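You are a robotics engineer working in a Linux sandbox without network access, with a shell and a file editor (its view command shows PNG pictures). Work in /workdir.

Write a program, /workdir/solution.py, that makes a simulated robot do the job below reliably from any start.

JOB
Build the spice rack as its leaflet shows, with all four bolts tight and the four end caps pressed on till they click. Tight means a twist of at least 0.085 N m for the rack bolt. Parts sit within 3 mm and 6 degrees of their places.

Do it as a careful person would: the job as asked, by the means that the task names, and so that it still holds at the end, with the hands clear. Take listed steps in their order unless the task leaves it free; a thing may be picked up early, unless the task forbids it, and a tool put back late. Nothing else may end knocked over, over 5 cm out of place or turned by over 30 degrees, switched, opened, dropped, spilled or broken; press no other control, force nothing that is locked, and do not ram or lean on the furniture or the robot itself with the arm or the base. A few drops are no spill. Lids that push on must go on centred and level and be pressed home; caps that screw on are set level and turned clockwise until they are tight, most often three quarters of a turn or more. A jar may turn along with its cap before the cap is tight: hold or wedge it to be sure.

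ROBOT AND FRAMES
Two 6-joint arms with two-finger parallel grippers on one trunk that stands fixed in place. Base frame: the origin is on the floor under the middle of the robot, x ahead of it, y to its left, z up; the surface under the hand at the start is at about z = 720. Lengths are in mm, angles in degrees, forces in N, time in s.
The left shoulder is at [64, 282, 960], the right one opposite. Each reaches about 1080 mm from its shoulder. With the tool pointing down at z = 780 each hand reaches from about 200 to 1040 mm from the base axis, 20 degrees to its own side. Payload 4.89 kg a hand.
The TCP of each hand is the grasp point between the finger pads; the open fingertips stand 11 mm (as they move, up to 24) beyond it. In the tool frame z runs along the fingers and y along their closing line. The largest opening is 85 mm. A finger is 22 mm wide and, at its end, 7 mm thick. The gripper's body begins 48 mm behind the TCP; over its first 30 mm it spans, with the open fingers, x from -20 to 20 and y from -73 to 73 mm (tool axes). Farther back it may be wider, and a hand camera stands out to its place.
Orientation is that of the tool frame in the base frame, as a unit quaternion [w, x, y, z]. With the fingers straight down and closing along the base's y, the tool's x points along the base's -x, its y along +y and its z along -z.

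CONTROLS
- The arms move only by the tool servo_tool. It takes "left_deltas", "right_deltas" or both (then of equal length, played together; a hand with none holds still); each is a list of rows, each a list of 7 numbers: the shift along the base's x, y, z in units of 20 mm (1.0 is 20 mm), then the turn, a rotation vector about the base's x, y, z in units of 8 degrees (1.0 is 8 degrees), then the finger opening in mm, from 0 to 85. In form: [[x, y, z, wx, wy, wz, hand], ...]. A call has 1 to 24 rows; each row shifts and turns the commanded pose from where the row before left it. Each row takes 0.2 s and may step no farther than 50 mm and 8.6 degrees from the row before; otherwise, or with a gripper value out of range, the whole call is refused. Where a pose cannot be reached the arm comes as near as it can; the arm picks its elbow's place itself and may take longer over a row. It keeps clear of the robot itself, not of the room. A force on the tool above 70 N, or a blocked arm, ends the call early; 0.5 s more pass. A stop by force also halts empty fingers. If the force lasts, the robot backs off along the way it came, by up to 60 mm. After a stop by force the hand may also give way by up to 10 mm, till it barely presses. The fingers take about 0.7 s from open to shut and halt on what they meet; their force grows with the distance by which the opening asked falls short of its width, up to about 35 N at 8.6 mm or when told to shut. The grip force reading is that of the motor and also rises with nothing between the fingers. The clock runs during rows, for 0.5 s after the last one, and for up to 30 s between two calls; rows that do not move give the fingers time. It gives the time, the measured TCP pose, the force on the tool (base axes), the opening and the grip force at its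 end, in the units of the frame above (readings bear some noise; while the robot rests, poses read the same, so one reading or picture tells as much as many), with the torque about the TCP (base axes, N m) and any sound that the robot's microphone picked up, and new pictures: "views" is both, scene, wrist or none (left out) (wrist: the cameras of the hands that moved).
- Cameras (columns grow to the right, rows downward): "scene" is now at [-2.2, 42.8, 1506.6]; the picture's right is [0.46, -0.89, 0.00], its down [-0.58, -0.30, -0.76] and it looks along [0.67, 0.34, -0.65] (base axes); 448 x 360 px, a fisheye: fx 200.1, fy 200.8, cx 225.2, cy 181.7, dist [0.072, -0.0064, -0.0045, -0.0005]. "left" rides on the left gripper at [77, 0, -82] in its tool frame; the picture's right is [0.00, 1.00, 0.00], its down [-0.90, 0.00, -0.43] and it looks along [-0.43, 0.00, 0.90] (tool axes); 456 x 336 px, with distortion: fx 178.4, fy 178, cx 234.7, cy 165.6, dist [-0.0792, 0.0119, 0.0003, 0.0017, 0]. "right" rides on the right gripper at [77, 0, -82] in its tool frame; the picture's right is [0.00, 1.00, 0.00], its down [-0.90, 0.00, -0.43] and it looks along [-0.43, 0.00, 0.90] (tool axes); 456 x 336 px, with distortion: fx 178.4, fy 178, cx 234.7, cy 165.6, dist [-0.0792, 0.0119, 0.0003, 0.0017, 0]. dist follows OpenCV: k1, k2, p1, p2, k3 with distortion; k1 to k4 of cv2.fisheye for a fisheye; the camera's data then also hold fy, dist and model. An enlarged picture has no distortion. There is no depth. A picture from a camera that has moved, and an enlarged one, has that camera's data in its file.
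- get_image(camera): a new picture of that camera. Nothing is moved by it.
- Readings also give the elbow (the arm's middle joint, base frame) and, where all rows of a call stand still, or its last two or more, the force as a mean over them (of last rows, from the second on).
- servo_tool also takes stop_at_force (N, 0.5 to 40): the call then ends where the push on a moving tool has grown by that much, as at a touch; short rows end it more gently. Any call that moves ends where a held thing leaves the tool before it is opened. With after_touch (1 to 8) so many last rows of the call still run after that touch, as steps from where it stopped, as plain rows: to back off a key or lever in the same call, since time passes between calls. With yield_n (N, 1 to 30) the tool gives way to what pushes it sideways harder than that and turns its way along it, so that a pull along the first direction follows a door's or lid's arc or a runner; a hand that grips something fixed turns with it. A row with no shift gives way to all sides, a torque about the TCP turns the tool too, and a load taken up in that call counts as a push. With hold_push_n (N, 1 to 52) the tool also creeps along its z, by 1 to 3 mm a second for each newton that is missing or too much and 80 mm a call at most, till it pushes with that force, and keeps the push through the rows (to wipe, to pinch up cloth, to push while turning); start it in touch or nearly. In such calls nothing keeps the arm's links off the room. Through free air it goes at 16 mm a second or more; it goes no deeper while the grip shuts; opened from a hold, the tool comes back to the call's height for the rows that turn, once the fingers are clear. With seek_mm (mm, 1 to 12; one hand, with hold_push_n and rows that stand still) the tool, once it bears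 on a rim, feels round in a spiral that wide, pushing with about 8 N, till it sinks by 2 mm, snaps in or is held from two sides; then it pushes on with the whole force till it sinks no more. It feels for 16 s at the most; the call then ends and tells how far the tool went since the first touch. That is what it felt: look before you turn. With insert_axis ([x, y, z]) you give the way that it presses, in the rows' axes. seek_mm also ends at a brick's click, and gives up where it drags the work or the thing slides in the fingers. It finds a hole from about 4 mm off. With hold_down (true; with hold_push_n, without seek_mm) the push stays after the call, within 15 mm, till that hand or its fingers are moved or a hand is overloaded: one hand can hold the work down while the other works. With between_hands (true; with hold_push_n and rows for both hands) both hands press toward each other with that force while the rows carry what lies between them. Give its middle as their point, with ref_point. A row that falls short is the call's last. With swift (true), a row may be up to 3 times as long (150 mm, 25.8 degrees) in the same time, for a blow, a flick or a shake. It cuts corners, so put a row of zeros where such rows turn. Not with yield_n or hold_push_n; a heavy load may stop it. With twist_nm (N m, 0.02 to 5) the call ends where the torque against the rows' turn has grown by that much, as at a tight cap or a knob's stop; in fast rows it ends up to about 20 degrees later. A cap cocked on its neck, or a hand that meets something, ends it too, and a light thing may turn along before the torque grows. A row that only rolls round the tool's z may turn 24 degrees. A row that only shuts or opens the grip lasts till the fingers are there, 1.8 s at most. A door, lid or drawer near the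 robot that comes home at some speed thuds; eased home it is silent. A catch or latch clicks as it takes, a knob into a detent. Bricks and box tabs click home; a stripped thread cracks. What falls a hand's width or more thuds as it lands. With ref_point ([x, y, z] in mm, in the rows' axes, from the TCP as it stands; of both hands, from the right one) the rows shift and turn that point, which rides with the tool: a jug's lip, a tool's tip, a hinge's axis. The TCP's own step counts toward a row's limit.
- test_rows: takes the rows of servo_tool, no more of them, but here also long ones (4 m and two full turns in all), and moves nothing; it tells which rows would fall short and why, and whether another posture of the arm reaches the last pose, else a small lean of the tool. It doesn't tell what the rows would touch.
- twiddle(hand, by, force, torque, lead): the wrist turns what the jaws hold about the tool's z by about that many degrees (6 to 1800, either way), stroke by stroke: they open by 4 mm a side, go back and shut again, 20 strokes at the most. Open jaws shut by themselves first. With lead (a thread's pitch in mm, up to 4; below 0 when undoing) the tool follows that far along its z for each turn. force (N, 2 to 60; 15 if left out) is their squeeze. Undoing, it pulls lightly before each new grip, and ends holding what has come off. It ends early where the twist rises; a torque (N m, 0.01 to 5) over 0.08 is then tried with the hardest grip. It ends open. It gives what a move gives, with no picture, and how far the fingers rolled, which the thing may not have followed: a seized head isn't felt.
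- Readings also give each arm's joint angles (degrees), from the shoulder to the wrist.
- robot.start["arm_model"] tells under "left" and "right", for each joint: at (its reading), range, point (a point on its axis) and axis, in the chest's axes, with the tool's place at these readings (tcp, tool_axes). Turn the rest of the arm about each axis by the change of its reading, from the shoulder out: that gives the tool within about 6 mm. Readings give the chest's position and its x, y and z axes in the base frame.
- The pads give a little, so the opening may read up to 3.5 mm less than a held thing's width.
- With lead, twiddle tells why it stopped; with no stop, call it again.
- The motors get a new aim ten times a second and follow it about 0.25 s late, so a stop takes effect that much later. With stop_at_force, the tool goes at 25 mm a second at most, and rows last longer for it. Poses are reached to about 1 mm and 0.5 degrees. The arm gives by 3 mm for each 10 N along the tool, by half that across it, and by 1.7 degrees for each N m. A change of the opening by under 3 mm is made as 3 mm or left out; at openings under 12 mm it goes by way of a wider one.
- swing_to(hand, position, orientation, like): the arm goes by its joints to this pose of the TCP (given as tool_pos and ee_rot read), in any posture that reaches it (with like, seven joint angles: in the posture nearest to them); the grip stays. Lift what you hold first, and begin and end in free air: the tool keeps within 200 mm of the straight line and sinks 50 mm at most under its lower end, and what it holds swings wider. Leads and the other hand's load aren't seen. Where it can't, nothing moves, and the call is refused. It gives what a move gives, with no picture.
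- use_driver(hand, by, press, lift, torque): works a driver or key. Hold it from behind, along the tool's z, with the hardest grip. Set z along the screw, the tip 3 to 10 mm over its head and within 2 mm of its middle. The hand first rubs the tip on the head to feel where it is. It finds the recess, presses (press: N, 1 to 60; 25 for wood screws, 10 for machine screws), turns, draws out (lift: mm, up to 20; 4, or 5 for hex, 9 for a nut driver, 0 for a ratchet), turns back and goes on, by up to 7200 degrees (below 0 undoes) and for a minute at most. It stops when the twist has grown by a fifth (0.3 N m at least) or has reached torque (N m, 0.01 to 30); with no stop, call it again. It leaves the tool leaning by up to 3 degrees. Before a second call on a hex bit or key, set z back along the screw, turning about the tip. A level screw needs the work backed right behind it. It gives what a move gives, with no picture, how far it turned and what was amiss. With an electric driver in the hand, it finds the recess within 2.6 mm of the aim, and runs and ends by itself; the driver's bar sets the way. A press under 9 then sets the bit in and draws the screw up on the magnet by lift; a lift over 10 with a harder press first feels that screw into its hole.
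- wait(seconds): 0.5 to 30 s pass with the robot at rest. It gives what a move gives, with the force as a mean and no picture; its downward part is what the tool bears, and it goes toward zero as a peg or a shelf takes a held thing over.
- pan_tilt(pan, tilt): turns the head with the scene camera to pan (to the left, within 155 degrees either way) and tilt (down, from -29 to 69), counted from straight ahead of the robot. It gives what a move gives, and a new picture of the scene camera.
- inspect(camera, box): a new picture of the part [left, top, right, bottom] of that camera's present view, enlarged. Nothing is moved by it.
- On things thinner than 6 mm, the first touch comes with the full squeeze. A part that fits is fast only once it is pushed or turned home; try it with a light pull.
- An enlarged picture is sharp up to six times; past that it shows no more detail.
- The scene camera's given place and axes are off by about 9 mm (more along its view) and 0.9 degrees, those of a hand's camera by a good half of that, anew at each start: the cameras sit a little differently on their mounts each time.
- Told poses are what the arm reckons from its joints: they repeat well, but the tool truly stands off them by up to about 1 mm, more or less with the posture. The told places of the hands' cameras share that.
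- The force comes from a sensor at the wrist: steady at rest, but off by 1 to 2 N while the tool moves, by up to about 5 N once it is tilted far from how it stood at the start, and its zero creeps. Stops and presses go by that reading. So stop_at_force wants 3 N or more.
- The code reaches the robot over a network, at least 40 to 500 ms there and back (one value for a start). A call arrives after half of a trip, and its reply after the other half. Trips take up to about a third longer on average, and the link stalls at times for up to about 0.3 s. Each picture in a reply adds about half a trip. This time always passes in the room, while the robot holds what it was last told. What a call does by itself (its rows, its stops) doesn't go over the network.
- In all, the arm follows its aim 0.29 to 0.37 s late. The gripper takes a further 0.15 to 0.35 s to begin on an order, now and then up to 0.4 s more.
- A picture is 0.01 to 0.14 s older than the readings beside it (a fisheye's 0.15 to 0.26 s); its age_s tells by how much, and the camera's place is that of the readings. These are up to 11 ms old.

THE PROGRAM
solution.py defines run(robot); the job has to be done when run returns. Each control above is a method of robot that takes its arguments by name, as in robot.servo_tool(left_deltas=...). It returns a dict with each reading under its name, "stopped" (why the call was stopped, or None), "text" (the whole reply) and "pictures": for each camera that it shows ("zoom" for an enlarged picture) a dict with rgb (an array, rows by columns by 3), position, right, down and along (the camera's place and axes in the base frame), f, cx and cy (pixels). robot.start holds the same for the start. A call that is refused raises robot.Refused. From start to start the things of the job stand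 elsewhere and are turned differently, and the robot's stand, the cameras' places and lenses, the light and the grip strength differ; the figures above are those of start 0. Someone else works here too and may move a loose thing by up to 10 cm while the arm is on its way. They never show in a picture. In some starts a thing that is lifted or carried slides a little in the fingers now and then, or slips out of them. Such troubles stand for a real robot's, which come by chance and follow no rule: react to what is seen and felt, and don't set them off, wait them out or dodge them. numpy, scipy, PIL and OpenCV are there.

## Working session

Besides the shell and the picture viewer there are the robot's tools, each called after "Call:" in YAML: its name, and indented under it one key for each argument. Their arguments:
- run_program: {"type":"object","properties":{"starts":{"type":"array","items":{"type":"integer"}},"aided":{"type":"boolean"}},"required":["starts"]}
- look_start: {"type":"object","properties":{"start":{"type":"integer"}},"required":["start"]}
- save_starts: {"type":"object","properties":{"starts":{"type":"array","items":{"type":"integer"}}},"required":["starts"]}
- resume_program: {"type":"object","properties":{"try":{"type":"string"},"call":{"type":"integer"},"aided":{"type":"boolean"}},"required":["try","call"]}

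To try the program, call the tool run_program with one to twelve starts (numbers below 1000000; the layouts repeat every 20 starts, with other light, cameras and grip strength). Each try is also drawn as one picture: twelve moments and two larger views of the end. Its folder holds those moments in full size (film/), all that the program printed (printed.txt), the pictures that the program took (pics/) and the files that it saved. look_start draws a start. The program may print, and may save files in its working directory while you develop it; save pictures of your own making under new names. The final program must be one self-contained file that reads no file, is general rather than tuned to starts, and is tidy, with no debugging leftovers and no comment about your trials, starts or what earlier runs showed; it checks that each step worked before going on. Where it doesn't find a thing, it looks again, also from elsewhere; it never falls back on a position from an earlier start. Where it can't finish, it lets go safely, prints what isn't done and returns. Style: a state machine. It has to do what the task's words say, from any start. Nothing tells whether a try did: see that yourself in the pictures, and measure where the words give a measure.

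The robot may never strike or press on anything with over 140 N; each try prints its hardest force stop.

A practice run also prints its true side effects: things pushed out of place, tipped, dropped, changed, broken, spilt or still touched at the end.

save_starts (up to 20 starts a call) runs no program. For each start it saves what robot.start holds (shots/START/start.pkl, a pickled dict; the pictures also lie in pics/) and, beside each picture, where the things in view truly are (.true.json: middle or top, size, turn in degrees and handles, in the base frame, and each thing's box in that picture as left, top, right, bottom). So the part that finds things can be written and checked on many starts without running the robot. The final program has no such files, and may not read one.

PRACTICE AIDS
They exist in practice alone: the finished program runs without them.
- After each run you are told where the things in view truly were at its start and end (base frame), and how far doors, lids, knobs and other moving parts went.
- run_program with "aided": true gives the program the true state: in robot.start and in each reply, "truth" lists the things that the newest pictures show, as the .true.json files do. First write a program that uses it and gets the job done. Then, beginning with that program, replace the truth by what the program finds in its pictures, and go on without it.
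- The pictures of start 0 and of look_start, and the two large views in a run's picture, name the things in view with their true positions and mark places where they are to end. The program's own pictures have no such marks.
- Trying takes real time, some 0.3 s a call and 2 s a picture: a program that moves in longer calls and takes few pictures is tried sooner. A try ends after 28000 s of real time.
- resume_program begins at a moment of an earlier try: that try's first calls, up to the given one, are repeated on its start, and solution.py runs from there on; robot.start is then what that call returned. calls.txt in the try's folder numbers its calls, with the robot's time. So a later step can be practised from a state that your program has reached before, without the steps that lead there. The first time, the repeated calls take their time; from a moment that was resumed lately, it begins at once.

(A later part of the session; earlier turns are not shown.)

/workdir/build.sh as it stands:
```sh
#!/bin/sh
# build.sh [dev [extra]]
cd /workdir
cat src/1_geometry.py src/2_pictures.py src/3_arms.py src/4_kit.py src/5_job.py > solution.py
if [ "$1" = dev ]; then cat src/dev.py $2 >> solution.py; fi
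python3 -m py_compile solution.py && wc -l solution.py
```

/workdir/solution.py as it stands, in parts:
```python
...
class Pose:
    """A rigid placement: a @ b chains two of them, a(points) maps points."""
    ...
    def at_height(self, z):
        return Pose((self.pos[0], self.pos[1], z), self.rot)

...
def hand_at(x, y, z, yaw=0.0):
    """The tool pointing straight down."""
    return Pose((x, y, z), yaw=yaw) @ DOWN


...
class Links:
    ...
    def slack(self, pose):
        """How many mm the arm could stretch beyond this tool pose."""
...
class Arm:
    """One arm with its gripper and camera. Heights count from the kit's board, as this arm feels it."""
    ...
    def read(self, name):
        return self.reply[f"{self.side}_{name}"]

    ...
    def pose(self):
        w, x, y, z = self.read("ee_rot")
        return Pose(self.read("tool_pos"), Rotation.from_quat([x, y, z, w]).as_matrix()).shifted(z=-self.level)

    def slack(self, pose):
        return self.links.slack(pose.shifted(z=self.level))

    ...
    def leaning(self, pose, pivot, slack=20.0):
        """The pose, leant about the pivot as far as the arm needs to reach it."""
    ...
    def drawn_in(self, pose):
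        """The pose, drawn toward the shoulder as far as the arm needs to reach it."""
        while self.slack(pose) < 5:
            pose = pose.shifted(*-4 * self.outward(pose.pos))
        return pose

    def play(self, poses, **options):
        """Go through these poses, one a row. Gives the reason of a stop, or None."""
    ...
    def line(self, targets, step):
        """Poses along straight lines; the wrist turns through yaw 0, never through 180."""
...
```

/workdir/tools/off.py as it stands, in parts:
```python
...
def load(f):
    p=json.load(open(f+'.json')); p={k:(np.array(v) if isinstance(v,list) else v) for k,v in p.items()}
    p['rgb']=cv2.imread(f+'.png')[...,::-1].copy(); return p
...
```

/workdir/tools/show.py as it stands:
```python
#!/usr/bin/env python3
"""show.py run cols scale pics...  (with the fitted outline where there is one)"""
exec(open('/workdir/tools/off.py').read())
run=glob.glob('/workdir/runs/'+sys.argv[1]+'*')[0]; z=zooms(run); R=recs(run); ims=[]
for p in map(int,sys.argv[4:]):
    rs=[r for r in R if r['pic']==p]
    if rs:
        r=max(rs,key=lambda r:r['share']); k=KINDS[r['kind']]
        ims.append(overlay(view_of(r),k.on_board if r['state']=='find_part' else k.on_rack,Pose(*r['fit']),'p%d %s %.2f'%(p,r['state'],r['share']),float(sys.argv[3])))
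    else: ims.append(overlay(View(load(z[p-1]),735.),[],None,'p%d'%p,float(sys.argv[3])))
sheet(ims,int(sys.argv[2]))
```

```bash
cd /workdir; head -60 runs/022_start9/log.txt; echo; grep -v "settled\|  rack\|plan" runs/022_start1/log.txt | cut -c1-150
```

```text
   8 #4 board [806.41 -85.5    0.  ] y-0.00 0.67
   8 #4 JOB fit slat [34.  0. 27.]
  38 #23   mount left [-0.13 -5.49 -0.38 -0.13  0.17  0.04] level 735.70
  38 #23 JOB fit slat [34.  0. 27.]
  46 #31   rack [810.11 -68.79   0.  ] y0.12 n6 miss 0.34 tilt 10
  50 #33   measure slat p15 [ 0.   -0.41  0.  ] y-0.02 share 1.00 T-d [ 0.1 -0.9  0. ] yaw -90.0 tilt 0
  50 #33   plan left y90 t8 s321 y90 t8 s16
  61 #39   hold pick p16 [ 0.15 -0.    0.  ] 0.0 share 1.00 T-d [-0.1 -1.  -0. ] yaw -90.0 tilt 0
  67 #42   hold insert p17 [-0.    0.    1.01] 0.0 share 1.00 T-d [-0.  -1.3 -2.4] yaw -90.0 tilt 0
  71 #45     settled [-0.02 -0.18] 0.12
  74 #46     feel True gap 2.3 o 18.0 F [0.5, 0.3, 1.3] T [0.07, 0.01, -0.01]
  78 #49 TROUBLE in check_seat the left arm did not get to [882. -56. 135.]
  81 #51 JOB fit slat [34.  0. 27.]
  82 #52 TROUBLE in next_job the left arm did not get to [853. -59. 139.]
  86 #54 JOB fit slat [34.  0. 27.]
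  89 #57   rack [810.09 -68.8    0.  ] y0.12 n4 miss 0.26 tilt 10
  93 #59   measure slat p20 [-0.15 -0.64  0.  ] y-0.05 share 1.00 T-d [-0.1 -0.8  0. ] yaw -90.0 tilt 0
  93 #59   plan left y90 t8 s286 y90 t8 s16
 103 #65   hold pick p21 [ 0.56 -0.    0.  ] -0.0 share 1.00 T-d [ 0.8 -1.3  0. ] yaw -90.0 tilt 1
 109 #68   hold insert p22 [ 0.   -0.    1.84] -0.0 share 1.00 T-d [-0.5 -1.7 -2.2] yaw -90.0 tilt 1
 116 #73     settled [0.1  0.78] 0.27
 117 #74     feel True gap 15.8 o 18.0 F [-0.4, 0.4, 0.4] T [-0.07, -0.06, 0.01]
 118 #76   hold insert p23 [ 0.    0.   -0.38] -0.0 share 1.00 T-d [-0.2 -1.8 -1.8] yaw -90.0 tilt 0
 121 #78     settled [ 0.2  -0.22] 0.14
 123 #79     feel True gap 15.4 o 18.0 F [-1.0, 0.7, 1.1] T [-0.14, -0.1, 0.0]
 124 #81   hold insert p24 [ 0.   -0.    0.79] 0.0 share 1.00 T-d [-1.  -1.9 -1.7] yaw -90.0 tilt 0
 126 #83     settled [-0.1   0.28] 0.02
 128 #84     feel True gap 16.3 o 18.0 F [-0.1, 0.4, 1.5] T [0.0, 0.0, 0.01]
 130 #86   hold insert p25 [-0.   -0.   -0.71] 0.0 share 1.00 T-d [-0.8 -1.4 -1.2] yaw -90.0 tilt 1
 131 #87     settled [-0.1  -0.02] -0.02
 133 #88     feel True gap 15.6 o 18.0 F [0.4, 0.7, 0.6] T [-0.07, 0.08, -0.01]
 134 #90   hold insert p26 [-0.   -0.    0.49] 0.0 share 1.00 T-d [-0.1 -1.  -1.5] yaw -90.0 tilt 0
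 140 #95     settled [-0.3  -0.93] -0.18
 142 #96     feel True gap 15.8 o 18.0 F [0.0, 0.6, -0.3] T [-0.07, 0.0, 0.01]
 143 #98   hold insert p27 [-0.    0.    0.11] 0.0 share 1.00 T-d [-0.8 -1.5 -2.3] yaw -90.0 tilt 0
 149 #103     settled [-0.27 -0.12] 0.12
 152 #104     feel True gap 16.1 o 18.0 F [0.3, 1.0, 0.7] T [-0.06, 0.06, 0.02]
 153 #106   hold insert p28 [0.   0.   0.75] 0.0 share 1.00 T-d [-0.9 -1.1 -2.4] yaw -90.0 tilt 0
 158 #110     settled [-0.24 -0.02] -0.28
 159 #111     feel True gap 16.6 o 18.0 F [0.1, 1.3, 1.4] T [-0.1, 0.06, 0.0]
 161 #113   hold insert p29 [-0.    0.   -0.26] 0.0 share 1.00 T-d [-0.8 -1.1 -2.8] yaw -90.0 tilt 0
 167 #118     settled [0.   0.18] 0.35
 169 #119     feel True gap 16.7 o 18.0 F [-0.2, 1.6, 1.6] T [-0.25, -0.05, 0.01]
 170 #121   hold insert p30 [-0.  -0.  -0.6] -0.0 share 1.00 T-d [ 0.1 -1.5 -2.4] yaw -90.0 tilt 0
 176 #126     settled [0.19 0.28] 0.14
 178 #127     feel True gap 16.0 o 18.0 F [-0.2, 0.6, 0.3] T [-0.09, 0.0, -0.01]
 179 #128 TROUBLE in insert the slat does not go into its seat
 190 #132     feel True gap 1.8 o 18.0 F [-0.2, 0.5, 1.7] T [-0.15, -0.01, -0.01]
 194 #134 JOB fit slat [34.  0. 27.]
 199 #137   rack [810.2  -68.94   0.  ] y0.06 n4 miss 0.29 tilt 10
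 203 #139   measure slat p33 [-0.64 -0.68  0.  ] y-0.10 share 1.00 T-d [ 0.2 -1.1  0. ] yaw -90.0 tilt 0
 203 #139   plan left y90 t8 s285 y90 t8 s16
 216 #147   hold pick p34 [ 0.23  0.   -0.  ] -0.0 share 0.92 T-d [ 0.7 -1.4  0. ] yaw -90.0 tilt 0
 222 #150   hold insert p35 [-0.   -0.   -0.11] -0.0 share 1.00 T-d [-0.8 -1.2  0.3] yaw -90.0 tilt 1
 228 #155     settled [ 0.39 -0.04] -0.31
 229 #156     feel True gap 14.3 o 18.0 F [-0.6, 1.5, 2.9] T [0.03, 0.03, 0.01]
 231 #158   hold insert p36 [-0.  -0.  -0.3] 0.0 share 1.00 T-d [-0.5 -0.8  0.3] yaw -90.0 tilt 0
 236 #162     settled [0.09 0.26] 0.18
 238 #163     feel True gap 13.9 o 18.0 F [-0.3, 0.7, 0.2] T [-0.13, -0.05, 0.0]
 239 #165   hold insert p37 [0.  0.  0.6] 0.0 share 1.00 T-d [ 0.  -1.3 -0.2] yaw -90.0 tilt 0

   9 #4 board [669.78 -11.91   0.  ] y-0.00 0.67
   9 #4 JOB fit slat [34.  0. 27.]
  42 #23   mount left [-2.59  4.53 -2.17 -0.12 -0.33  0.02] level 735.20
  42 #23 JOB fit slat [34.  0. 27.]
  55 #33   measure slat p15 [ 0.64 -0.68  0.  ] y-0.00 share 1.00 T-d [-0.3 -0.3  0. ] yaw -90.0 tilt 0
  68 #40   hold pick p16 [-0.67  0.   -0.  ] -0.0 share 0.83 T-d [0.4 0.4 0. ] yaw -90.0 tilt 0
  75 #43   hold insert p17 [ 0.    0.   -0.34] 0.0 share 1.00 T-d [-0.5  0.9 -1.2] yaw -90.0 tilt 0
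  86 #49     feel True gap 0.8 o 18.1 F [-0.2, 0.1, 1.0] T [0.08, -0.04, 0.03]
  94 #53   measure slat p18 [ 0.19 -0.19  0.  ] y-0.05 share 1.00 T-d [-0.5  0.8  0. ] yaw -90.0 tilt 0
  94 #53 JOB fit slat [ 0.  0. 27.]
 102 #58   measure slat p21 [ 0.3  -0.86  0.  ] y-0.05 share 1.00 T-d [-0.5 -0.   0. ] yaw -90.0 tilt 0
 110 #62   hold pick p22 [-0.45 -0.    0.  ] 0.0 share 0.81 T-d [ 0.2  0.4 -0. ] yaw -90.0 tilt 1
 117 #65   hold insert p23 [ 0.   -0.    0.53] -0.0 share 1.00 T-d [ 0.1  0.7 -0.1] yaw -90.0 tilt 1
 125 #69     feel True gap 0.6 o 18.1 F [0.2, -0.3, 0.1] T [-0.01, 0.0, 0.01]
 133 #73   measure slat p24 [ 0.19 -0.08  0.  ] y-0.07 share 1.00 T-d [-0.1 -0.1  0. ] yaw -90.0 tilt 0
 133 #73 JOB fit slat [-34.   0.  27.]
 140 #78   measure slat p27 [ 0.45 -0.75  0.  ] y-0.05 share 1.00 T-d [-0.4 -0.2  0. ] yaw -90.0 tilt 0
 149 #82   hold pick p28 [-0.41 -0.   -0.  ] -0.0 share 0.94 T-d [-0.1  0.2  0. ] yaw -90.0 tilt 0
 155 #85   hold insert p29 [ 0.   -0.    0.86] 0.0 share 0.89 T-d [ 0.2 -0.4 -1.4] yaw -90.0 tilt 0
 160 #87     feel True gap 1.1 o 18.1 F [-0.1, -0.1, 1.3] T [0.0, -0.05, 0.03]
 168 #91   measure slat p30 [ 0.6  -0.15  0.  ] y0.10 share 1.00 T-d [-0.1 -0.7  0. ] yaw -90.0 tilt 0
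 168 #91 JOB fit side frame [   0. -135.  130.]
 175 #96   measure side frame p33 [ 0.3  -0.11  0.  ] y0.00 share 1.00 T-d [-0. -0.  0.] yaw -90.0 tilt 0
 184 #102   hold pick p34 [ 0.38 -0.   -0.  ] 0.0 share 0.86 T-d [-0.4 -0.6 -0. ] yaw -90.0 tilt 0
 192 #105   hold insert p35 [ 0.    0.   -0.49] 0.0 share 0.88 T-d [-0.3 -0.3 -0. ] yaw -90.0 tilt 0
 204 #111     feel True gap -0.4 o 18.9 F [0.0, 0.1, -1.8] T [0.02, -0.05, 0.0]
 209 #115   measure side frame p36 [-0.52 -0.56  0.  ] y0.13 share 1.00 T-d [-0.2  0.3  0. ] yaw -90.0 tilt 0
 209 #115 JOB fit side frame [  0. 135. 130.]
 216 #120   measure side frame p39 [-0.15 -0.07  0.  ] y0.04 share 0.99 T-d [-0.1 -0.1  0. ] yaw -90.0 tilt 0
 228 #128   hold pick p40 [ 0. -0. -0.] 0.0 share 0.79 T-d [-0.1 -0.1 -0. ] yaw -90.0 tilt 0
 230 #129     STOP stopped in row 5 (left hand): the held thing left the tool; the commanded pose is now the measured one
 230 #129 TROUBLE in pick the part left the fingers
 230 #129     at [731.7 329.5 153.3] y0.11 from [732.08 330.06 122.  ] to [659.38 115.37 130.  ]
 234 #131 JOB fit side frame [  0. 135. 130.]
 241 #136   measure side frame p43 [0.19 0.3  0.  ] y-0.04 share 0.99 T-d [-0.3  0.6  0. ] yaw -90.0 tilt 0
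 248 #140   hold pick p44 [-0.04  0.   -0.  ] -0.0 share 0.87 T-d [-0.2  0.1 -0. ] yaw -90.0 tilt 0
 251 #142     STOP stopped in row 4 (left hand): the held thing left the tool; the commanded pose is now the measured one
 251 #142 TROUBLE in carry the part left the fingers
 251 #142     at [732.3 329.5 271.3] y0.23 from [732.26 330.36 122.  ] to [659.13 115.22 130.  ]
 254 #144 JOB fit side frame [  0. 135. 130.]
 262 #149   measure side frame p47 [-0.08 -0.45  0.  ] y0.30 share 0.99 T-d [-0.2  0.1  0. ] yaw -90.0 tilt 0
 273 #156   hold pick p48 [-0.26  0.    0.  ] -0.0 share 0.79 T-d [ 0.1  0.3 -0. ] yaw -90.0 tilt 0
 279 #159   hold insert p49 [ 0.  -0.   0.3] -0.0 share 0.81 T-d [-0.1  0.3 -0. ] yaw -90.0 tilt 0
 286 #161     feel True gap 0.5 o 18.9 F [0.2, 0.1, -1.8] T [-0.04, -0.06, 0.01]
 291 #165   measure side frame p50 [ 0.3  -0.22  0.  ] y0.09 share 1.00 T-d [0.4 0.1 0. ] yaw -90.0 tilt 0
 291 #165 JOB fit upper shelf [  0.   0. 133.]
 328 #185   mount right [-4.34  0.12 -1.23 -0.16 -0.02 -0.54] level 734.90
 328 #185 JOB fit upper shelf [  0.   0. 133.]
 333 #190   measure upper shelf p61 [0.41 0.56 0.  ] y-0.03 share 1.00 T-d [ 0.3 -0.1 -0.3] yaw -90.0 tilt 0
 344 #195   hold pick p62 [-0.19 -0.   -0.  ] -0.0 share 0.62 T-d [0.2 0.1 0.7] yaw -90.0 tilt 0
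 349 #198   hold insert p63 [-0.  -0.  -1.5] -0.0 share 0.64 T-d [ 0.1 -0.5  1.7] yaw -90.0 tilt 0
 364 #204     feel True gap -1.6 o 78.8 F [-0.5, -0.3, -1.6] T [0.11, -0.05, 0.03]
 371 #208   measure upper shelf p64 [ 0.11 -0.19  0.  ] y-0.05 share 1.00 T-d [-0.2 -0.1 -0.3] yaw -90.0 tilt 0
 371 #208 JOB fit bolt [ 18.  135.  144.6]
 378 #213   measure bolt p67 [-0.9   0.52  0.  ] y0.00 share 1.00 T-d [-0.2 -0.2  0.5] yaw -90.0 tilt 0
 386 #218   hold pick p68 [ 0.52 -0.   -0.  ] -0.0 share 0.71 T-d [-0.7 -0.1  0.5] yaw -90.0 tilt 0
 393 #221   hold insert p69 [-0.   -0.   -0.98] -0.0 share 0.79 T-d [-0.7  0.2  1.2] yaw -90.0 tilt 1
 403 #227     feel True gap -0.7 o 8.4 F [0.1, 0.5, 2.1] T [-0.02, 0.0, 0.02]
 409 #231   measure bolt p70 [-0.41 -0.71  0.  ] y0.00 share 0.84 T-d [ 0.6  0.8 -0.1] yaw -90.0 tilt 0
 409 #231 JOB fit bolt [-18.  135.  144.6]
 416 #236   measure bolt p73 [-1.13  0.    0.  ] y0.00 share 1.00 T-d [0.  0.3 0.5] yaw -90.0 tilt 0
 424 #241   hold pick p74 [ 0.86  0.   -0.  ] 0.0 share 0.66 T-d [-0.8 -0.1  0.5] yaw -90.0 tilt 0
 431 #244   hold insert p75 [-0.    0.   -1.35] -0.0 share 0.79 T-d [-0.7 -0.5  1.9] yaw -90.0 tilt 0
 436 #246     feel False gap -0.6 o 8.4 F [3.0, -0.1, 5.4] T [0.0, -0.01, 0.0]
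 441 #250   measure bolt p76 [0.   0.04 0.  ] y-0.00 share 0.80 T-d [-0.4 -0.  -0.1] yaw -89.0 tilt 0
 441 #250 JOB fit bolt [  18.  -135.   144.6]
 448 #255   measure bolt p79 [-0.98  0.19  0.  ] y0.00 share 1.00 T-d [-0.1  0.   0.5] yaw -90.0 tilt 0
 459 #262   hold pick p80 [ 0.64 -0.   -0.  ] 0.0 share 0.70 T-d [-0.8 -0.5  0.5] yaw -90.0 tilt 0
 465 #265   hold insert p81 [ 0.    0.   -0.67] 0.0 share 0.70 T-d [-1.2  0.3  1. ] yaw -90.0 tilt 0
 472 #269     feel False gap -0.7 o 8.4 F [-0.8, -0.7, 5.9] T [-0.04, 0.08, 0.0]
 478 #273   measure bolt p82 [-0.3  -0.45  0.  ] y0.00 share 0.77 T-d [ 0.3 -0.1 -0.1] yaw -90.0 tilt 0
 478 #273 JOB fit bolt [ -18.  -135.   144.6]
 484 #278   measure bolt p85 [-0.94  0.11  0.  ] y0.00 share 1.00 T-d [ 72.8 230.  122.5] yaw -90.0 tilt 0
 493 #283   hold pick p86 [ 0.3 -0.  -0. ] -0.0 share 0.73 T-d [ 72.5 230.3 122.5] yaw -90.0 tilt 0
 498 #286   hold insert p87 [ 0.   -0.   -0.19] -0.0 share 0.77 T-d [ 36.8   0.4 -31.2] yaw -90.0 tilt 0
 506 #290     feel False gap -0.4 o 8.4 F [-0.4, -0.5, 6.1] T [0.04, 0.07, 0.02]
 511 #294   measure bolt p88 [-0.11 -0.11  0.  ] y0.00 share 0.80 T-d [36.3 -0.1 -0.1] yaw -90.0 tilt 0
 511 #294 JOB fit slat [ 17.   0. 152.]
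 517 #299   measure slat p91 [-0.07 -0.86  0.  ] y-0.14 share 1.00 T-d [-0.5  0.2  0. ] yaw -90.0 tilt 0
 526 #303   hold pick p92 [ 0.04 -0.   -0.  ] 0.0 share 0.83 T-d [-0.1  0.2 -0. ] yaw -90.0 tilt 0
 532 #306   hold insert p93 [0.   0.   0.56] -0.0 share 0.89 T-d [ 0.3 -0.  -0.3] yaw -90.0 tilt 0
 538 #309     feel True gap 0.5 o 18.1 F [-0.2, -0.1, 1.8] T [-0.01, 0.01, 0.02]
 545 #313   measure slat p94 [-0.34  0.15  0.  ] y0.26 share 1.00 T-d [0.  0.7 0. ] yaw -89.0 tilt 0
 545 #313 JOB fit slat [-17.   0. 152.]
 559 #319   measure slat p97 [ 0.38 -0.86  0.  ] y-0.02 share 0.99 T-d [-0.5 -0.3  0. ] yaw -90.0 tilt 0
 569 #324   hold pick p98 [-0.82  0.   -0.  ] 0.0 share 0.83 T-d [ 0.1  0.5 -0. ] yaw -90.0 tilt 0
 575 #327   hold insert p99 [ 0.   -0.   -2.96] -0.0 share 1.00 T-d [0.  0.5 0.1] yaw -90.0 tilt 0
 583 #331     feel True gap -0.6 o 18.1 F [-0.3, 0.5, 0.8] T [0.04, -0.08, 0.0]
 590 #335   measure slat p100 [-0.04 -0.15  0.  ] y0.02 share 1.00 T-d [-0.5  0.5  0. ] yaw -90.0 tilt 0
 590 #335 JOB fit guard rod [ 50.   0. 156.]
 596 #340   measure guard rod p103 [-0.38 -0.23  0.  ] y0.02 share 0.61 T-d [-0.5  0.3  0. ] yaw 0.0 tilt 9
 605 #344   hold pick p104 [0. 0. 0.] 0.0 share 0.18 T-d [-0.5  0.1 -0. ] yaw 0.0 tilt 9
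 607 #345     STOP stopped in row 5 (left hand): the held thing left the tool; the commanded pose is now the measured one
 607 #345 TROUBLE in pick the part left the fingers
 607 #345     at [ 609.7 -260.1   62.2] y0.11 from [ 640.46 -260.29   19.  ] to [709.68 -19.41 156.  ]
 611 #347 JOB fit guard rod [ 50.   0. 156.]
 619 #352   measure guard rod p107 [-0.45  0.49  0.  ] y0.12 share 0.61 T-d [-0.  -0.2  0. ] yaw 0.0 tilt 9
 630 #358   hold pick p108 [0. 0. 0.] 0.0 share 0.21 T-d [-0.  0. -0.] yaw 0.0 tilt 9
 637 #361   hold insert p109 [0. 0. 0.] 0.0 share 0.29 T-d [-0.4  0.  -0.7] yaw 90.0 tilt 9
 644 #364     feel False gap 0.0 o 6.1 F [-0.9, 1.1, 3.3] T [-0.14, -0.05, -0.01]
 652 #368   measure guard rod p110 [-0.26 -0.26  0.  ] y0.43 share 0.76 T-d [-0.  -0.5  0. ] yaw 90.0 tilt 9
 652 #368 JOB fit guard rod [-50.   0. 156.]
 667 #374   measure guard rod p113 [-0.97 -0.71  0.  ] y-0.03 share 0.61 T-d [0.2 0.8 0. ] yaw 0.0 tilt 9
 680 #381   hold pick p114 [0. 0. 0.] 0.0 share 0.16 T-d [ 0.2 -0.4 -0. ] yaw 0.0 tilt 9
 687 #384   hold insert p115 [0. 0. 0.] 0.0 share 0.37 T-d [ 0.4  0.3 -0.2] yaw 90.0 tilt 6
 699 #390     feel True gap 0.1 o 5.7 F [0.5, -0.9, 1.8] T [0.24, 0.1, -0.01]
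 706 #394   measure guard rod p116 [ 0.07 -0.23  0.  ] y0.43 share 0.79 T-d [ 0.2 -0.6  0. ] yaw 90.0 tilt 9
 706 #394 JOB fit end cap [ 50.  135.  180.9]
 712 #398   measure end cap p118 [-0.49  0.3   0.  ] y0.21 share 1.00 T-d [-0.5  0.1  0.3] yaw -90.0 tilt 0
 721 #403   hold pick p119 [ 0.26 -0.   -0.  ] 0.0 share 0.82 T-d [-0.7 -0.1  1.3] yaw -90.0 tilt 0
 728 #406   hold insert p120 [ 0.   -0.   -0.34] 0.0 share 1.00 T-d [-0.8  0.2  1. ] yaw -90.0 tilt 0
 736 #410     feel True gap -1.0 o 18.9 F [0.5, -0.2, 1.6] T [0.04, 0.05, 0.02]
 740 #414   measure end cap p121 [-0.26  0.08  0.  ] y-0.21 share 1.00 T-d [-0.2  0.3  0.4] yaw -90.0 tilt 0
 740 #414 JOB fit end cap [-50.  135.  180.9]
 747 #418   measure end cap p123 [-0.94  0.26  0.  ] y0.21 share 1.00 T-d [-0.  -0.   0.3] yaw -90.0 tilt 0
 755 #423   hold pick p124 [ 0.86 -0.   -0.  ] -0.0 share 0.93 T-d [-0.9  0.1  0.3] yaw -89.0 tilt 0
 762 #426   hold insert p125 [ 0.    0.   -1.69] 0.0 share 0.88 T-d [-0.3  0.2  1. ] yaw -90.0 tilt 0
 768 #429     feel True gap -0.1 o 18.9 F [1.3, -0.4, 1.4] T [0.08, 0.03, 0.01]
 773 #433   measure end cap p126 [-0.37 -0.23  0.  ] y-0.00 share 1.00 T-d [-0.1 -0.1  0.4] yaw -90.0 tilt 0
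 773 #433 JOB press end cap [ 50.  135.  180.9]
 789 #439   touch 0.20
 795 #443     ['heard: snap']
 797 #444 JOB press end cap [-50.  135.  180.9]
 804 #449   touch 0.30
 808 #452     ['heard: snap']
 810 #453 JOB fit end cap [  50.  -135.   180.9]
 822 #458   measure end cap p130 [-0.64  0.19  0.  ] y0.21 share 1.00 T-d [-0.3 -0.   0.3] yaw -90.0 tilt 0
 835 #466   hold pick p131 [ 0.15 -0.   -0.  ] -0.0 share 0.96 T-d [-0.5 -0.1  1.3] yaw -90.0 tilt 0
 840 #469   hold insert p132 [ 0.    0.   -0.86] -0.0 share 0.76 T-d [-0.8 -0.1 -0.3] yaw -90.0 tilt 0
 846 #472     feel True gap 0.2 o 18.9 F [0.5, -0.8, 1.9] T [0.12, 0.05, 0.0]
 851 #476   measure end cap p133 [-0.23  0.11  0.  ] y0.64 share 1.00 T-d [-0.5  0.5  0.4] yaw -90.0 tilt 0
 851 #476 JOB fit end cap [ -50.  -135.   180.9]
 856 #480   measure end cap p135 [-0.86 -0.08  0.  ] y0.00 share 1.00 T-d [ 59.9 168.1 159.3] yaw -90.0 tilt 0
 866 #486   hold pick p136 [ 0.26  0.   -0.  ] 0.0 share 0.85 T-d [ 59.6 168.2 159.3] yaw -90.0 tilt 0
 871 #489   hold insert p137 [ 0.   -0.    0.23] 0.0 share 0.99 T-d [ 99.2   0.9 -30.3] yaw -90.0 tilt 0
 878 #493     feel True gap 0.2 o 18.9 F [0.0, -0.3, 1.6] T [0.07, 0.02, 0.02]
 883 #497   measure end cap p138 [-0.26 -0.3   0.  ] y0.21 share 1.00 T-d [99.5  1.   0.4] yaw -90.0 tilt 0
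 883 #497 JOB press end cap [  50.  -135.   180.9]
 890 #502   touch 0.20
 894 #505     ['heard: snap']
 896 #506 JOB press end cap [ -50.  -135.   180.9]
 903 #511   touch 0.10
 909 #515     ['heard: snap']
 915 #517 END jobs left 0 cpu 8
```

```bash
cd /workdir && for s in 2 3; do echo == $s; grep -v "settled\|  rack\|plan\|JOB\|measure" runs/022_start$s/log.txt | cut -c1-120; done; grep "rack\|JOB" runs/022_start2/log.txt | tail -22 | head -12
```

```text
== 2
   8 #4 board [769.01 122.46   0.  ] y2.00 0.64
  43 #23   mount left [-1.86 -7.83 -1.47  0.26  0.23 -0.09] level 734.90
  70 #39   hold pick p16 [ 0.04 -0.    0.  ] 0.0 share 1.00 T-d [-0.   0.1  0. ] yaw -90.0 tilt 0
  76 #42   hold insert p17 [-0.    0.    0.98] -0.0 share 1.00 T-d [ 0.4 -0.  -0.9] yaw -90.0 tilt 0
  83 #45     feel True gap 0.9 o 18.0 F [0.2, -0.8, 0.3] T [0.1, 0.0, 0.03]
 113 #61   hold pick p22 [ 0.04  0.   -0.  ] -0.0 share 1.00 T-d [-0.2 -0.   0. ] yaw -90.0 tilt 0
 120 #64   hold insert p23 [-0.    0.    1.54] -0.0 share 1.00 T-d [ 0.2  0.5 -1.4] yaw -90.0 tilt 0
 131 #70     feel True gap 1.2 o 18.0 F [-0.1, 0.0, 1.5] T [-0.02, 0.0, 0.01]
 156 #83   hold pick p28 [-0.04 -0.    0.  ] 0.0 share 1.00 T-d [-0.2  0.1 -0. ] yaw -90.0 tilt 0
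 163 #86   hold insert p29 [0.  0.  1.5] 0.0 share 1.00 T-d [-0.6 -0.3 -1.6] yaw -90.0 tilt 0
 174 #92     feel True gap 1.6 o 18.0 F [-0.1, -0.3, 1.1] T [0.04, -0.01, -0.02]
 199 #107   hold pick p34 [ 0.26 -0.    0.  ] 0.0 share 0.51 T-d [-0.3 -0.5 -0. ] yaw -90.0 tilt 0
 207 #110   hold insert p35 [-0.    0.   -0.23] 0.0 share 0.50 T-d [-0.9 -0.6  0.1] yaw -90.0 tilt 0
 220 #116     feel True gap -0.3 o 18.9 F [-0.1, -0.4, -0.7] T [0.12, -0.02, -0.01]
 239 #129   hold pick p40 [-0. -0.  0.] 0.0 share 0.49 T-d [-0.   0.1 -0. ] yaw -90.0 tilt 0
 245 #132   hold insert p41 [ 0.   -0.   -0.26] -0.0 share 0.41 T-d [-0.7 -0.1 -0.2] yaw -90.0 tilt 0
 257 #137     feel True gap -0.1 o 18.9 F [-0.3, -1.4, -1.2] T [0.17, -0.05, 0.0]
 302 #161   mount right [-3.68 -1.16  0.66  0.43 -0.36 -0.07] level 735.90
 330 #174   hold pick p54 [ 0.38  0.   -0.  ] -0.0 share 0.71 T-d [ 0.3 -0.4 -0.3] yaw -90.0 tilt 0
 336 #177   hold insert p55 [-0.   -0.   -0.38] -0.0 share 0.70 T-d [-0.4 -1.   0.6] yaw -90.0 tilt 0
 349 #182     feel True gap -0.4 o 78.9 F [0.2, -0.8, -0.8] T [0.09, 0.02, 0.03]
 371 #195   hold pick p60 [ 0.41  0.   -0.  ] -0.0 share 0.86 T-d [-0.5  0.2  0.5] yaw -90.0 tilt 1
 378 #198   hold insert p61 [-0.    0.    0.41] -0.0 share 0.77 T-d [-0.2 -0.5  0.2] yaw -90.0 tilt 1
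 389 #204     feel True gap 0.2 o 8.3 F [-0.1, -0.7, 2.0] T [0.07, 0.03, 0.01]
 408 #217   hold pick p66 [ 0.41  0.   -0.  ] 0.0 share 0.80 T-d [-0.7 -0.   0.5] yaw -90.0 tilt 0
 416 #220   hold insert p67 [ 0.    0.   -0.49] -0.0 share 0.80 T-d [-0.5  0.1  1.3] yaw -90.0 tilt 0
 424 #224     feel False gap -0.3 o 8.3 F [-1.2, -0.7, 5.3] T [0.1, 0.01, 0.0]
 448 #240   hold pick p72 [ 0.37  0.   -0.  ] 0.0 share 0.80 T-d [-0.3 -0.3  0.5] yaw -90.0 tilt 0
 454 #243   hold insert p73 [ 0.  0. -0.] -0.0 share 0.71 T-d [-0.7  0.1  0.8] yaw -90.0 tilt 0
 465 #249     feel False gap -0.3 o 8.3 F [-0.4, 0.0, 4.7] T [0.1, -0.01, -0.01]
 500 #267   hold pick p78 [-0.11 -0.    0.  ] -0.0 share 0.73 T-d [-0.9  0.9  0.5] yaw -90.0 tilt 0
 506 #270   hold insert p79 [ 0.    0.   -0.15] -0.0 share 0.82 T-d [-0.8  0.9  0.4] yaw -90.0 tilt 1
 516 #275     feel True gap -0.4 o 9.5 F [0.8, -0.1, 1.0] T [0.03, 0.07, 0.01]
 549 #292   hold pick p84 [-0.04  0.   -0.  ] 0.0 share 0.97 T-d [-0.5  0.   0. ] yaw -90.0 tilt 0
 555 #295   hold insert p85 [-0.    0.    0.75] 0.0 share 1.00 T-d [-0.6  0.7 -0.7] yaw -90.0 tilt 0
 565 #300     feel True gap 0.8 o 18.0 F [0.4, -0.9, 1.5] T [0.05, 0.04, 0.0]
 587 #313   hold pick p90 [-0.19 -0.   -0.  ] 0.0 share 1.00 T-d [-0.1  0.  -0. ] yaw -90.0 tilt 0
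 593 #316   hold insert p91 [-0.   0.   1.5] 0.0 share 1.00 T-d [-0.3 -0.4 -1. ] yaw -90.0 tilt 0
 605 #322     feel True gap 1.3 o 18.0 F [0.2, -1.2, 1.6] T [0.08, 0.02, 0.01]
 628 #336   hold pick p96 [0. 0. 0.] 0.0 share 0.17 T-d [-0.1 -0.8  0. ] yaw 0.0 tilt 9
 636 #339   hold insert p97 [ 0.    0.   -0.34] -0.0 share 0.58 T-d [-0.1 -0.6  0. ] yaw 90.0 tilt 9
 643 #342     feel False gap -0.2 o 5.6 F [-0.5, -0.8, 5.4] T [0.09, -0.01, -0.02]
 661 #359 TROUBLE in next_job the rack is not seen
 675 #374 TROUBLE in next_job the rack is not seen
 690 #389 TROUBLE in next_job the rack is not seen
 705 #404 TROUBLE in next_job the rack is not seen
 720 #419 TROUBLE in next_job the rack is not seen
 734 #434 TROUBLE in next_job the rack is not seen
 749 #449 TROUBLE in next_job the rack is not seen
 758 #452 END jobs left 9 cpu 8
== 3
   9 #4 board [745.34  35.05   0.  ] y-0.00 0.64
  44 #23   mount left [ 2.9  -1.3   0.43  0.   -0.49 -0.2 ] level 735.30
  66 #37   hold pick p16 [-0.3  0.   0. ] 0.0 share 1.00 T-d [ 0.8 -0.6  0. ] yaw -90.0 tilt 0
  73 #40   hold insert p17 [ 0.   -0.    1.01] 0.0 share 1.00 T-d [-0.1 -0.5 -1. ] yaw -90.0 tilt 0
  84 #46     feel True gap 1.2 o 18.1 F [-0.1, -0.1, 1.0] T [0.01, 0.01, -0.04]
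 112 #62   hold pick p22 [ 0.19 -0.    0.  ] 0.0 share 1.00 T-d [ 0.8 -0.8 -0. ] yaw -90.0 tilt 0
 119 #65   hold insert p23 [0.   0.   2.06] 0.0 share 1.00 T-d [ 0.1 -0.5 -2.2] yaw -90.0 tilt 0
 124 #67     feel True gap 2.2 o 18.1 F [-0.7, -0.3, 1.2] T [0.08, -0.08, 0.0]
 151 #82   hold pick p28 [-0.26 -0.   -0.  ] -0.0 share 1.00 T-d [ 0.9 -0.3 -0. ] yaw -90.0 tilt 0
 157 #85   hold insert p29 [-0.    0.    0.75] -0.0 share 1.00 T-d [ 0.3 -0.5 -1.1] yaw -90.0 tilt 0
 168 #91     feel True gap 0.9 o 18.1 F [-0.1, 0.7, 1.1] T [-0.15, 0.03, -0.03]
 193 #107   hold pick p34 [-0.  0.  0.] 0.0 share 0.54 T-d [ 0.2 -0.4  0. ] yaw -90.0 tilt 0
 200 #110   hold insert p35 [0.   0.   0.26] 0.0 share 0.52 T-d [-0.2 -0.3 -0.7] yaw -90.0 tilt 0
 210 #114     feel True gap 0.5 o 18.9 F [0.3, 0.4, -1.6] T [-0.07, 0.06, -0.01]
 234 #131   hold pick p40 [-0.15 -0.    0.  ] 0.0 share 0.51 T-d [ 0.3  0.2 -0. ] yaw -90.0 tilt 0
 240 #134   hold insert p41 [0.   0.   0.26] 0.0 share 0.53 T-d [ 0.8 -0.6  0.5] yaw -90.0 tilt 0
 251 #139     feel True gap -0.1 o 18.9 F [-0.8, 0.5, -0.1] T [-0.09, -0.11, -0.01]
 295 #163   mount right [ 5.15 -2.1  -5.06 -0.05 -0.01 -0.28] level 735.40
 311 #173   hold pick p54 [ 0.6 -0.   0. ] -0.0 share 0.71 T-d [-0.2 -1.4 -0.3] yaw -90.0 tilt 0
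 316 #176   hold insert p55 [-0.   -0.   -1.16] -0.0 share 0.66 T-d [-0.1 -1.5  1.5] yaw -90.0 tilt 0
 327 #179     feel True gap -0.9 o 78.8 F [-0.2, 0.2, -2.2] T [-0.06, 0.0, -0.04]
 357 #193   hold pick p60 [1.2 0.  0. ] 0.0 share 0.68 T-d [-0.  -0.2  0.5] yaw -78.0 tilt 0
 364 #196   hold insert p61 [-0.    0.   -0.04] 0.0 share 0.84 T-d [-0.5  0.3  0.2] yaw -33.0 tilt 1
 372 #201     feel True gap -0.2 o 8.9 F [0.5, 0.8, 1.5] T [-0.09, 0.09, -0.07]
 405 #219   hold pick p66 [1.2 0.  0. ] 0.0 share 0.79 T-d [-1.7 -0.4  0.5] yaw -90.0 tilt 2
 413 #222   hold insert p67 [ 0.    0.   -0.45] 0.0 share 0.79 T-d [-0.5 -1.4  1.4] yaw -75.0 tilt 2
 422 #228     feel True gap 1.2 o 8.5 F [0.5, 0.0, 0.7] T [0.07, -0.05, -0.02]
 446 #244   hold pick p72 [ 0.26  0.   -0.  ] -0.0 share 0.61 T-d [-0.8 -0.6  0.5] yaw -90.0 tilt 1
 452 #247   hold insert p73 [-0.   -0.    0.19] 0.0 share 0.68 T-d [-0.2 -0.6  0.5] yaw -90.0 tilt 1
 462 #253     feel True gap 0.2 o 9.6 F [0.0, -0.2, 1.1] T [0.07, 0.03, 0.0]
 482 #267   hold pick p78 [ 0.19  0.   -0.  ] -0.0 share 0.59 T-d [-0.8  0.2  0.5] yaw -90.0 tilt 1
 488 #270   hold insert p79 [0.   0.   0.26] -0.0 share 0.73 T-d [ 35.7   0.3 -30.1] yaw -90.0 tilt 0
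 498 #276     feel True gap 0.1 o 8.5 F [-0.3, 0.2, 1.2] T [0.01, -0.04, -0.03]
 532 #294   hold pick p84 [-0.19 -0.    0.  ] -0.0 share 1.00 T-d [ 0.4 -0.4  0. ] yaw -90.0 tilt 0
 538 #297   hold insert p85 [-0.   -0.    1.09] 0.0 share 1.00 T-d [ 0.2 -0.9 -0.6] yaw -90.0 tilt 0
 548 #303     feel True gap 1.0 o 18.1 F [-0.4, -0.1, 1.7] T [-0.01, -0.02, -0.01]
 569 #316   hold pick p90 [-0.11 -0.   -0.  ] 0.0 share 1.00 T-d [ 0.3 -0.5 -0. ] yaw -90.0 tilt 0
 575 #319   hold insert p91 [ 0.  0. -0.] 0.0 share 1.00 T-d [ 0.3 -0.2 -0.2] yaw -90.0 tilt 0
 586 #325     feel True gap -0.1 o 18.1 F [-0.6, 0.2, 1.4] T [0.0, -0.04, 0.01]
 613 #343 TROUBLE in next_job the rack is not seen
 641 #363   hold pick p107 [0. 0. 0.] 0.0 share 0.18 T-d [-0.7 -0.1  0. ] yaw 0.0 tilt 9
 648 #366   hold insert p108 [ 0.    0.   -1.35] -0.0 share 0.70 T-d [-0.4 -0.3  1.6] yaw 90.0 tilt 9
 654 #368     feel False gap -1.5 o 5.9 F [-0.4, 0.4, 0.0] T [-0.07, -0.03, -0.03]
 681 #385   hold pick p113 [0. 0. 0.] 0.0 share 0.26 T-d [-0.6 -0.6 -0.2] yaw 0.0 tilt 9
 689 #388   hold insert p114 [-0.   0.  -0.3] -0.0 share 0.51 T-d [-0.6 -1.  -0.3] yaw 90.0 tilt 6
 700 #394     feel False gap -0.0 o 5.9 F [0.0, 0.0, 0.5] T [-0.06, 0.02, -0.09]
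 730 #408   hold pick p118 [0.19 0.   0.  ] -0.0 share 0.92 T-d [-0.5 -0.3  1.3] yaw -90.0 tilt 0
 737 #411   hold insert p119 [0.   0.   0.45] -0.0 share 1.00 T-d [-0.3 -0.8  0.7] yaw -90.0 tilt 0
 747 #417     feel False gap -0.1 o 18.9 F [-0.8, 0.4, 6.4] T [-0.08, -0.05, -0.01]
 779 #433   hold pick p123 [ 0.67  0.   -0.  ] -0.0 share 0.93 T-d [-1.5 -0.4  1.3] yaw -90.0 tilt 0
 786 #436   hold insert p124 [-0.    0.    0.26] 0.0 share 0.85 T-d [-1.2  0.   0.2] yaw -90.0 tilt 0
 796 #442     feel True gap -0.1 o 18.9 F [0.6, 0.2, 0.8] T [0.0, 0.03, -0.03]
 818 #453   touch -0.10
 821 #455     ['heard: snap']
 830 #461   touch 0.10
 836 #465     ['heard: snap']
 862 #478   hold pick p130 [0.26 0.   0.  ] -0.0 share 0.59 T-d [-1.4  0.2  0.3] yaw -90.0 tilt 0
 867 #481   hold insert p131 [-0.   -0.   -0.56] -0.0 share 1.00 T-d [-0.6 -0.4  0.7] yaw -90.0 tilt 0
 877 #487     feel True gap -0.8 o 18.9 F [0.1, -0.5, 1.3] T [0.06, -0.02, -0.01]
 894 #499   hold pick p135 [ 0.45  0.   -0.  ] -0.0 share 0.96 T-d [ 58.7 166.  159.3] yaw -90.0 tilt 0
 899 #502   hold insert p136 [ 0.   -0.   -0.26] 0.0 share 0.96 T-d [ 99.2  -1.2 -30. ] yaw -90.0 tilt 0
 905 #505     feel True gap -0.6 o 18.9 F [1.1, -0.9, 1.1] T [0.05, 0.02, -0.01]
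 917 #514   touch 0.40
 921 #517     ['heard: snap']
 930 #523   touch 0.30
 936 #527     ['heard: snap']
 942 #529 END jobs left 0 cpu 8
 471 #253 JOB fit bolt [ -18.  -135.   144.6]
 482 #257   rack [760.75 129.23   0.  ] y-0.36 n4 miss 0.20 tilt 14
 521 #279 JOB fit slat [ 17.   0. 152.]
 532 #283   rack [759.74 129.72   0.  ] y-0.37 n4 miss 0.22 tilt 0
 573 #304 JOB fit slat [-17.   0. 152.]
 574 #307   rack [760.62 129.93   0.  ] y-0.32 n2 miss 0.25 tilt 0
 612 #326 JOB fit guard rod [ 50.   0. 156.]
 614 #329   rack [760.1  129.65   0.  ] y-0.19 n3 miss 0.18 tilt 0
 650 #346 JOB fit guard rod [-50.   0. 156.]
 661 #359 TROUBLE in next_job the rack is not seen
 665 #361 JOB fit guard rod [-50.   0. 156.]
 675 #374 TROUBLE in next_job the rack is not seen
```

```bash
cd /workdir && python3 tools/show.py 022_start2 4 0.75 92 93 94 95 96 97 98 99 100 101 102 103; sed -n 44,54p runs/022_start9/calls.txt
```

```text
44 69.4 s servo_tool
45 70.7 s servo_tool
46 73.9 s servo_tool
47 75.1 s servo_tool
48 76.5 s servo_tool
49 78.4 s servo_tool
50 79.4 s servo_tool
51 81.3 s servo_tool
52 82.5 s servo_tool
53 83.8 s servo_tool
54 85.6 s servo_tool
```

View /tmp/m.png

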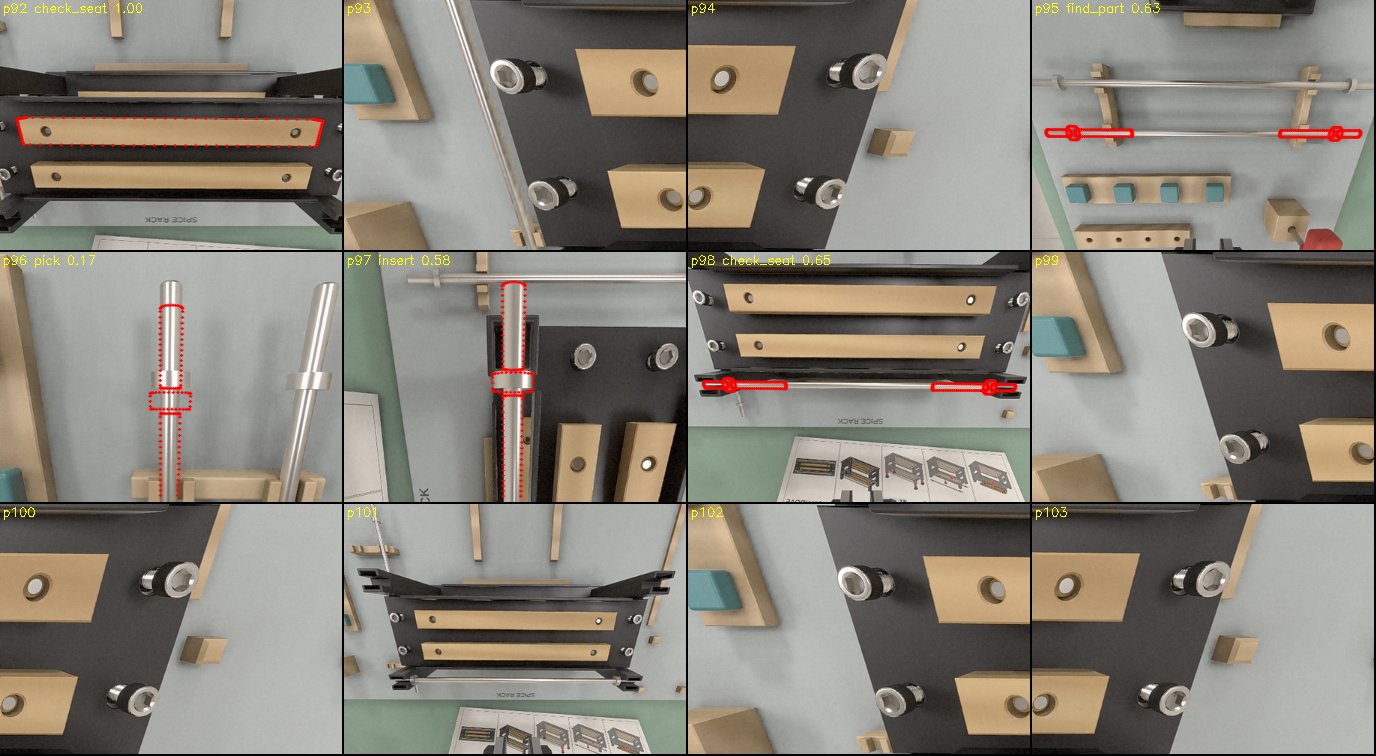

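```bash
cd /workdir && cat > /tmp/t.py <<'EOF'

def run(robot):
    np.set_printoptions(precision=1, suppress=True, linewidth=200)
    start = dict(robot.start)
    print(start.keys())
    import pickle
    s0 = pickle.load(open('/workdir/shots/9/start.pkl','rb'))
    start['pictures'] = s0['pictures']; start.setdefault('arm_model', s0['arm_model'])
    robot.start = start
    a = Arm(robot, 'left')
    def show(t): print(t, a.pose.pos, 'y%.0f t%.0f' % (a.pose.yaw, a.pose.tilt), 'slack %.0f' % a.slack(a.pose), a.read('joint angles'), a.reply['text'][:0])
    show('start')
    c = np.array([844., -69, 27])
    tool = a.leaning(Pose(c, yaw=0) @ hand_at(60, 0, 135 + 45 - 82), c)
    above = [a.drawn_in(p.at_height(228)) for p in (a.aim, tool)]
    for p in a.line([*above, tool], 40):
        a.play([p]); show('aim %s s%.0f' % (p.pos, a.slack(p)))
    a.play([tool]); show('again')
    print(a.reply['text'])
EOF
./build.sh; cat /tmp/t.py >> solution.py
```

```text
1114 solution.py
```

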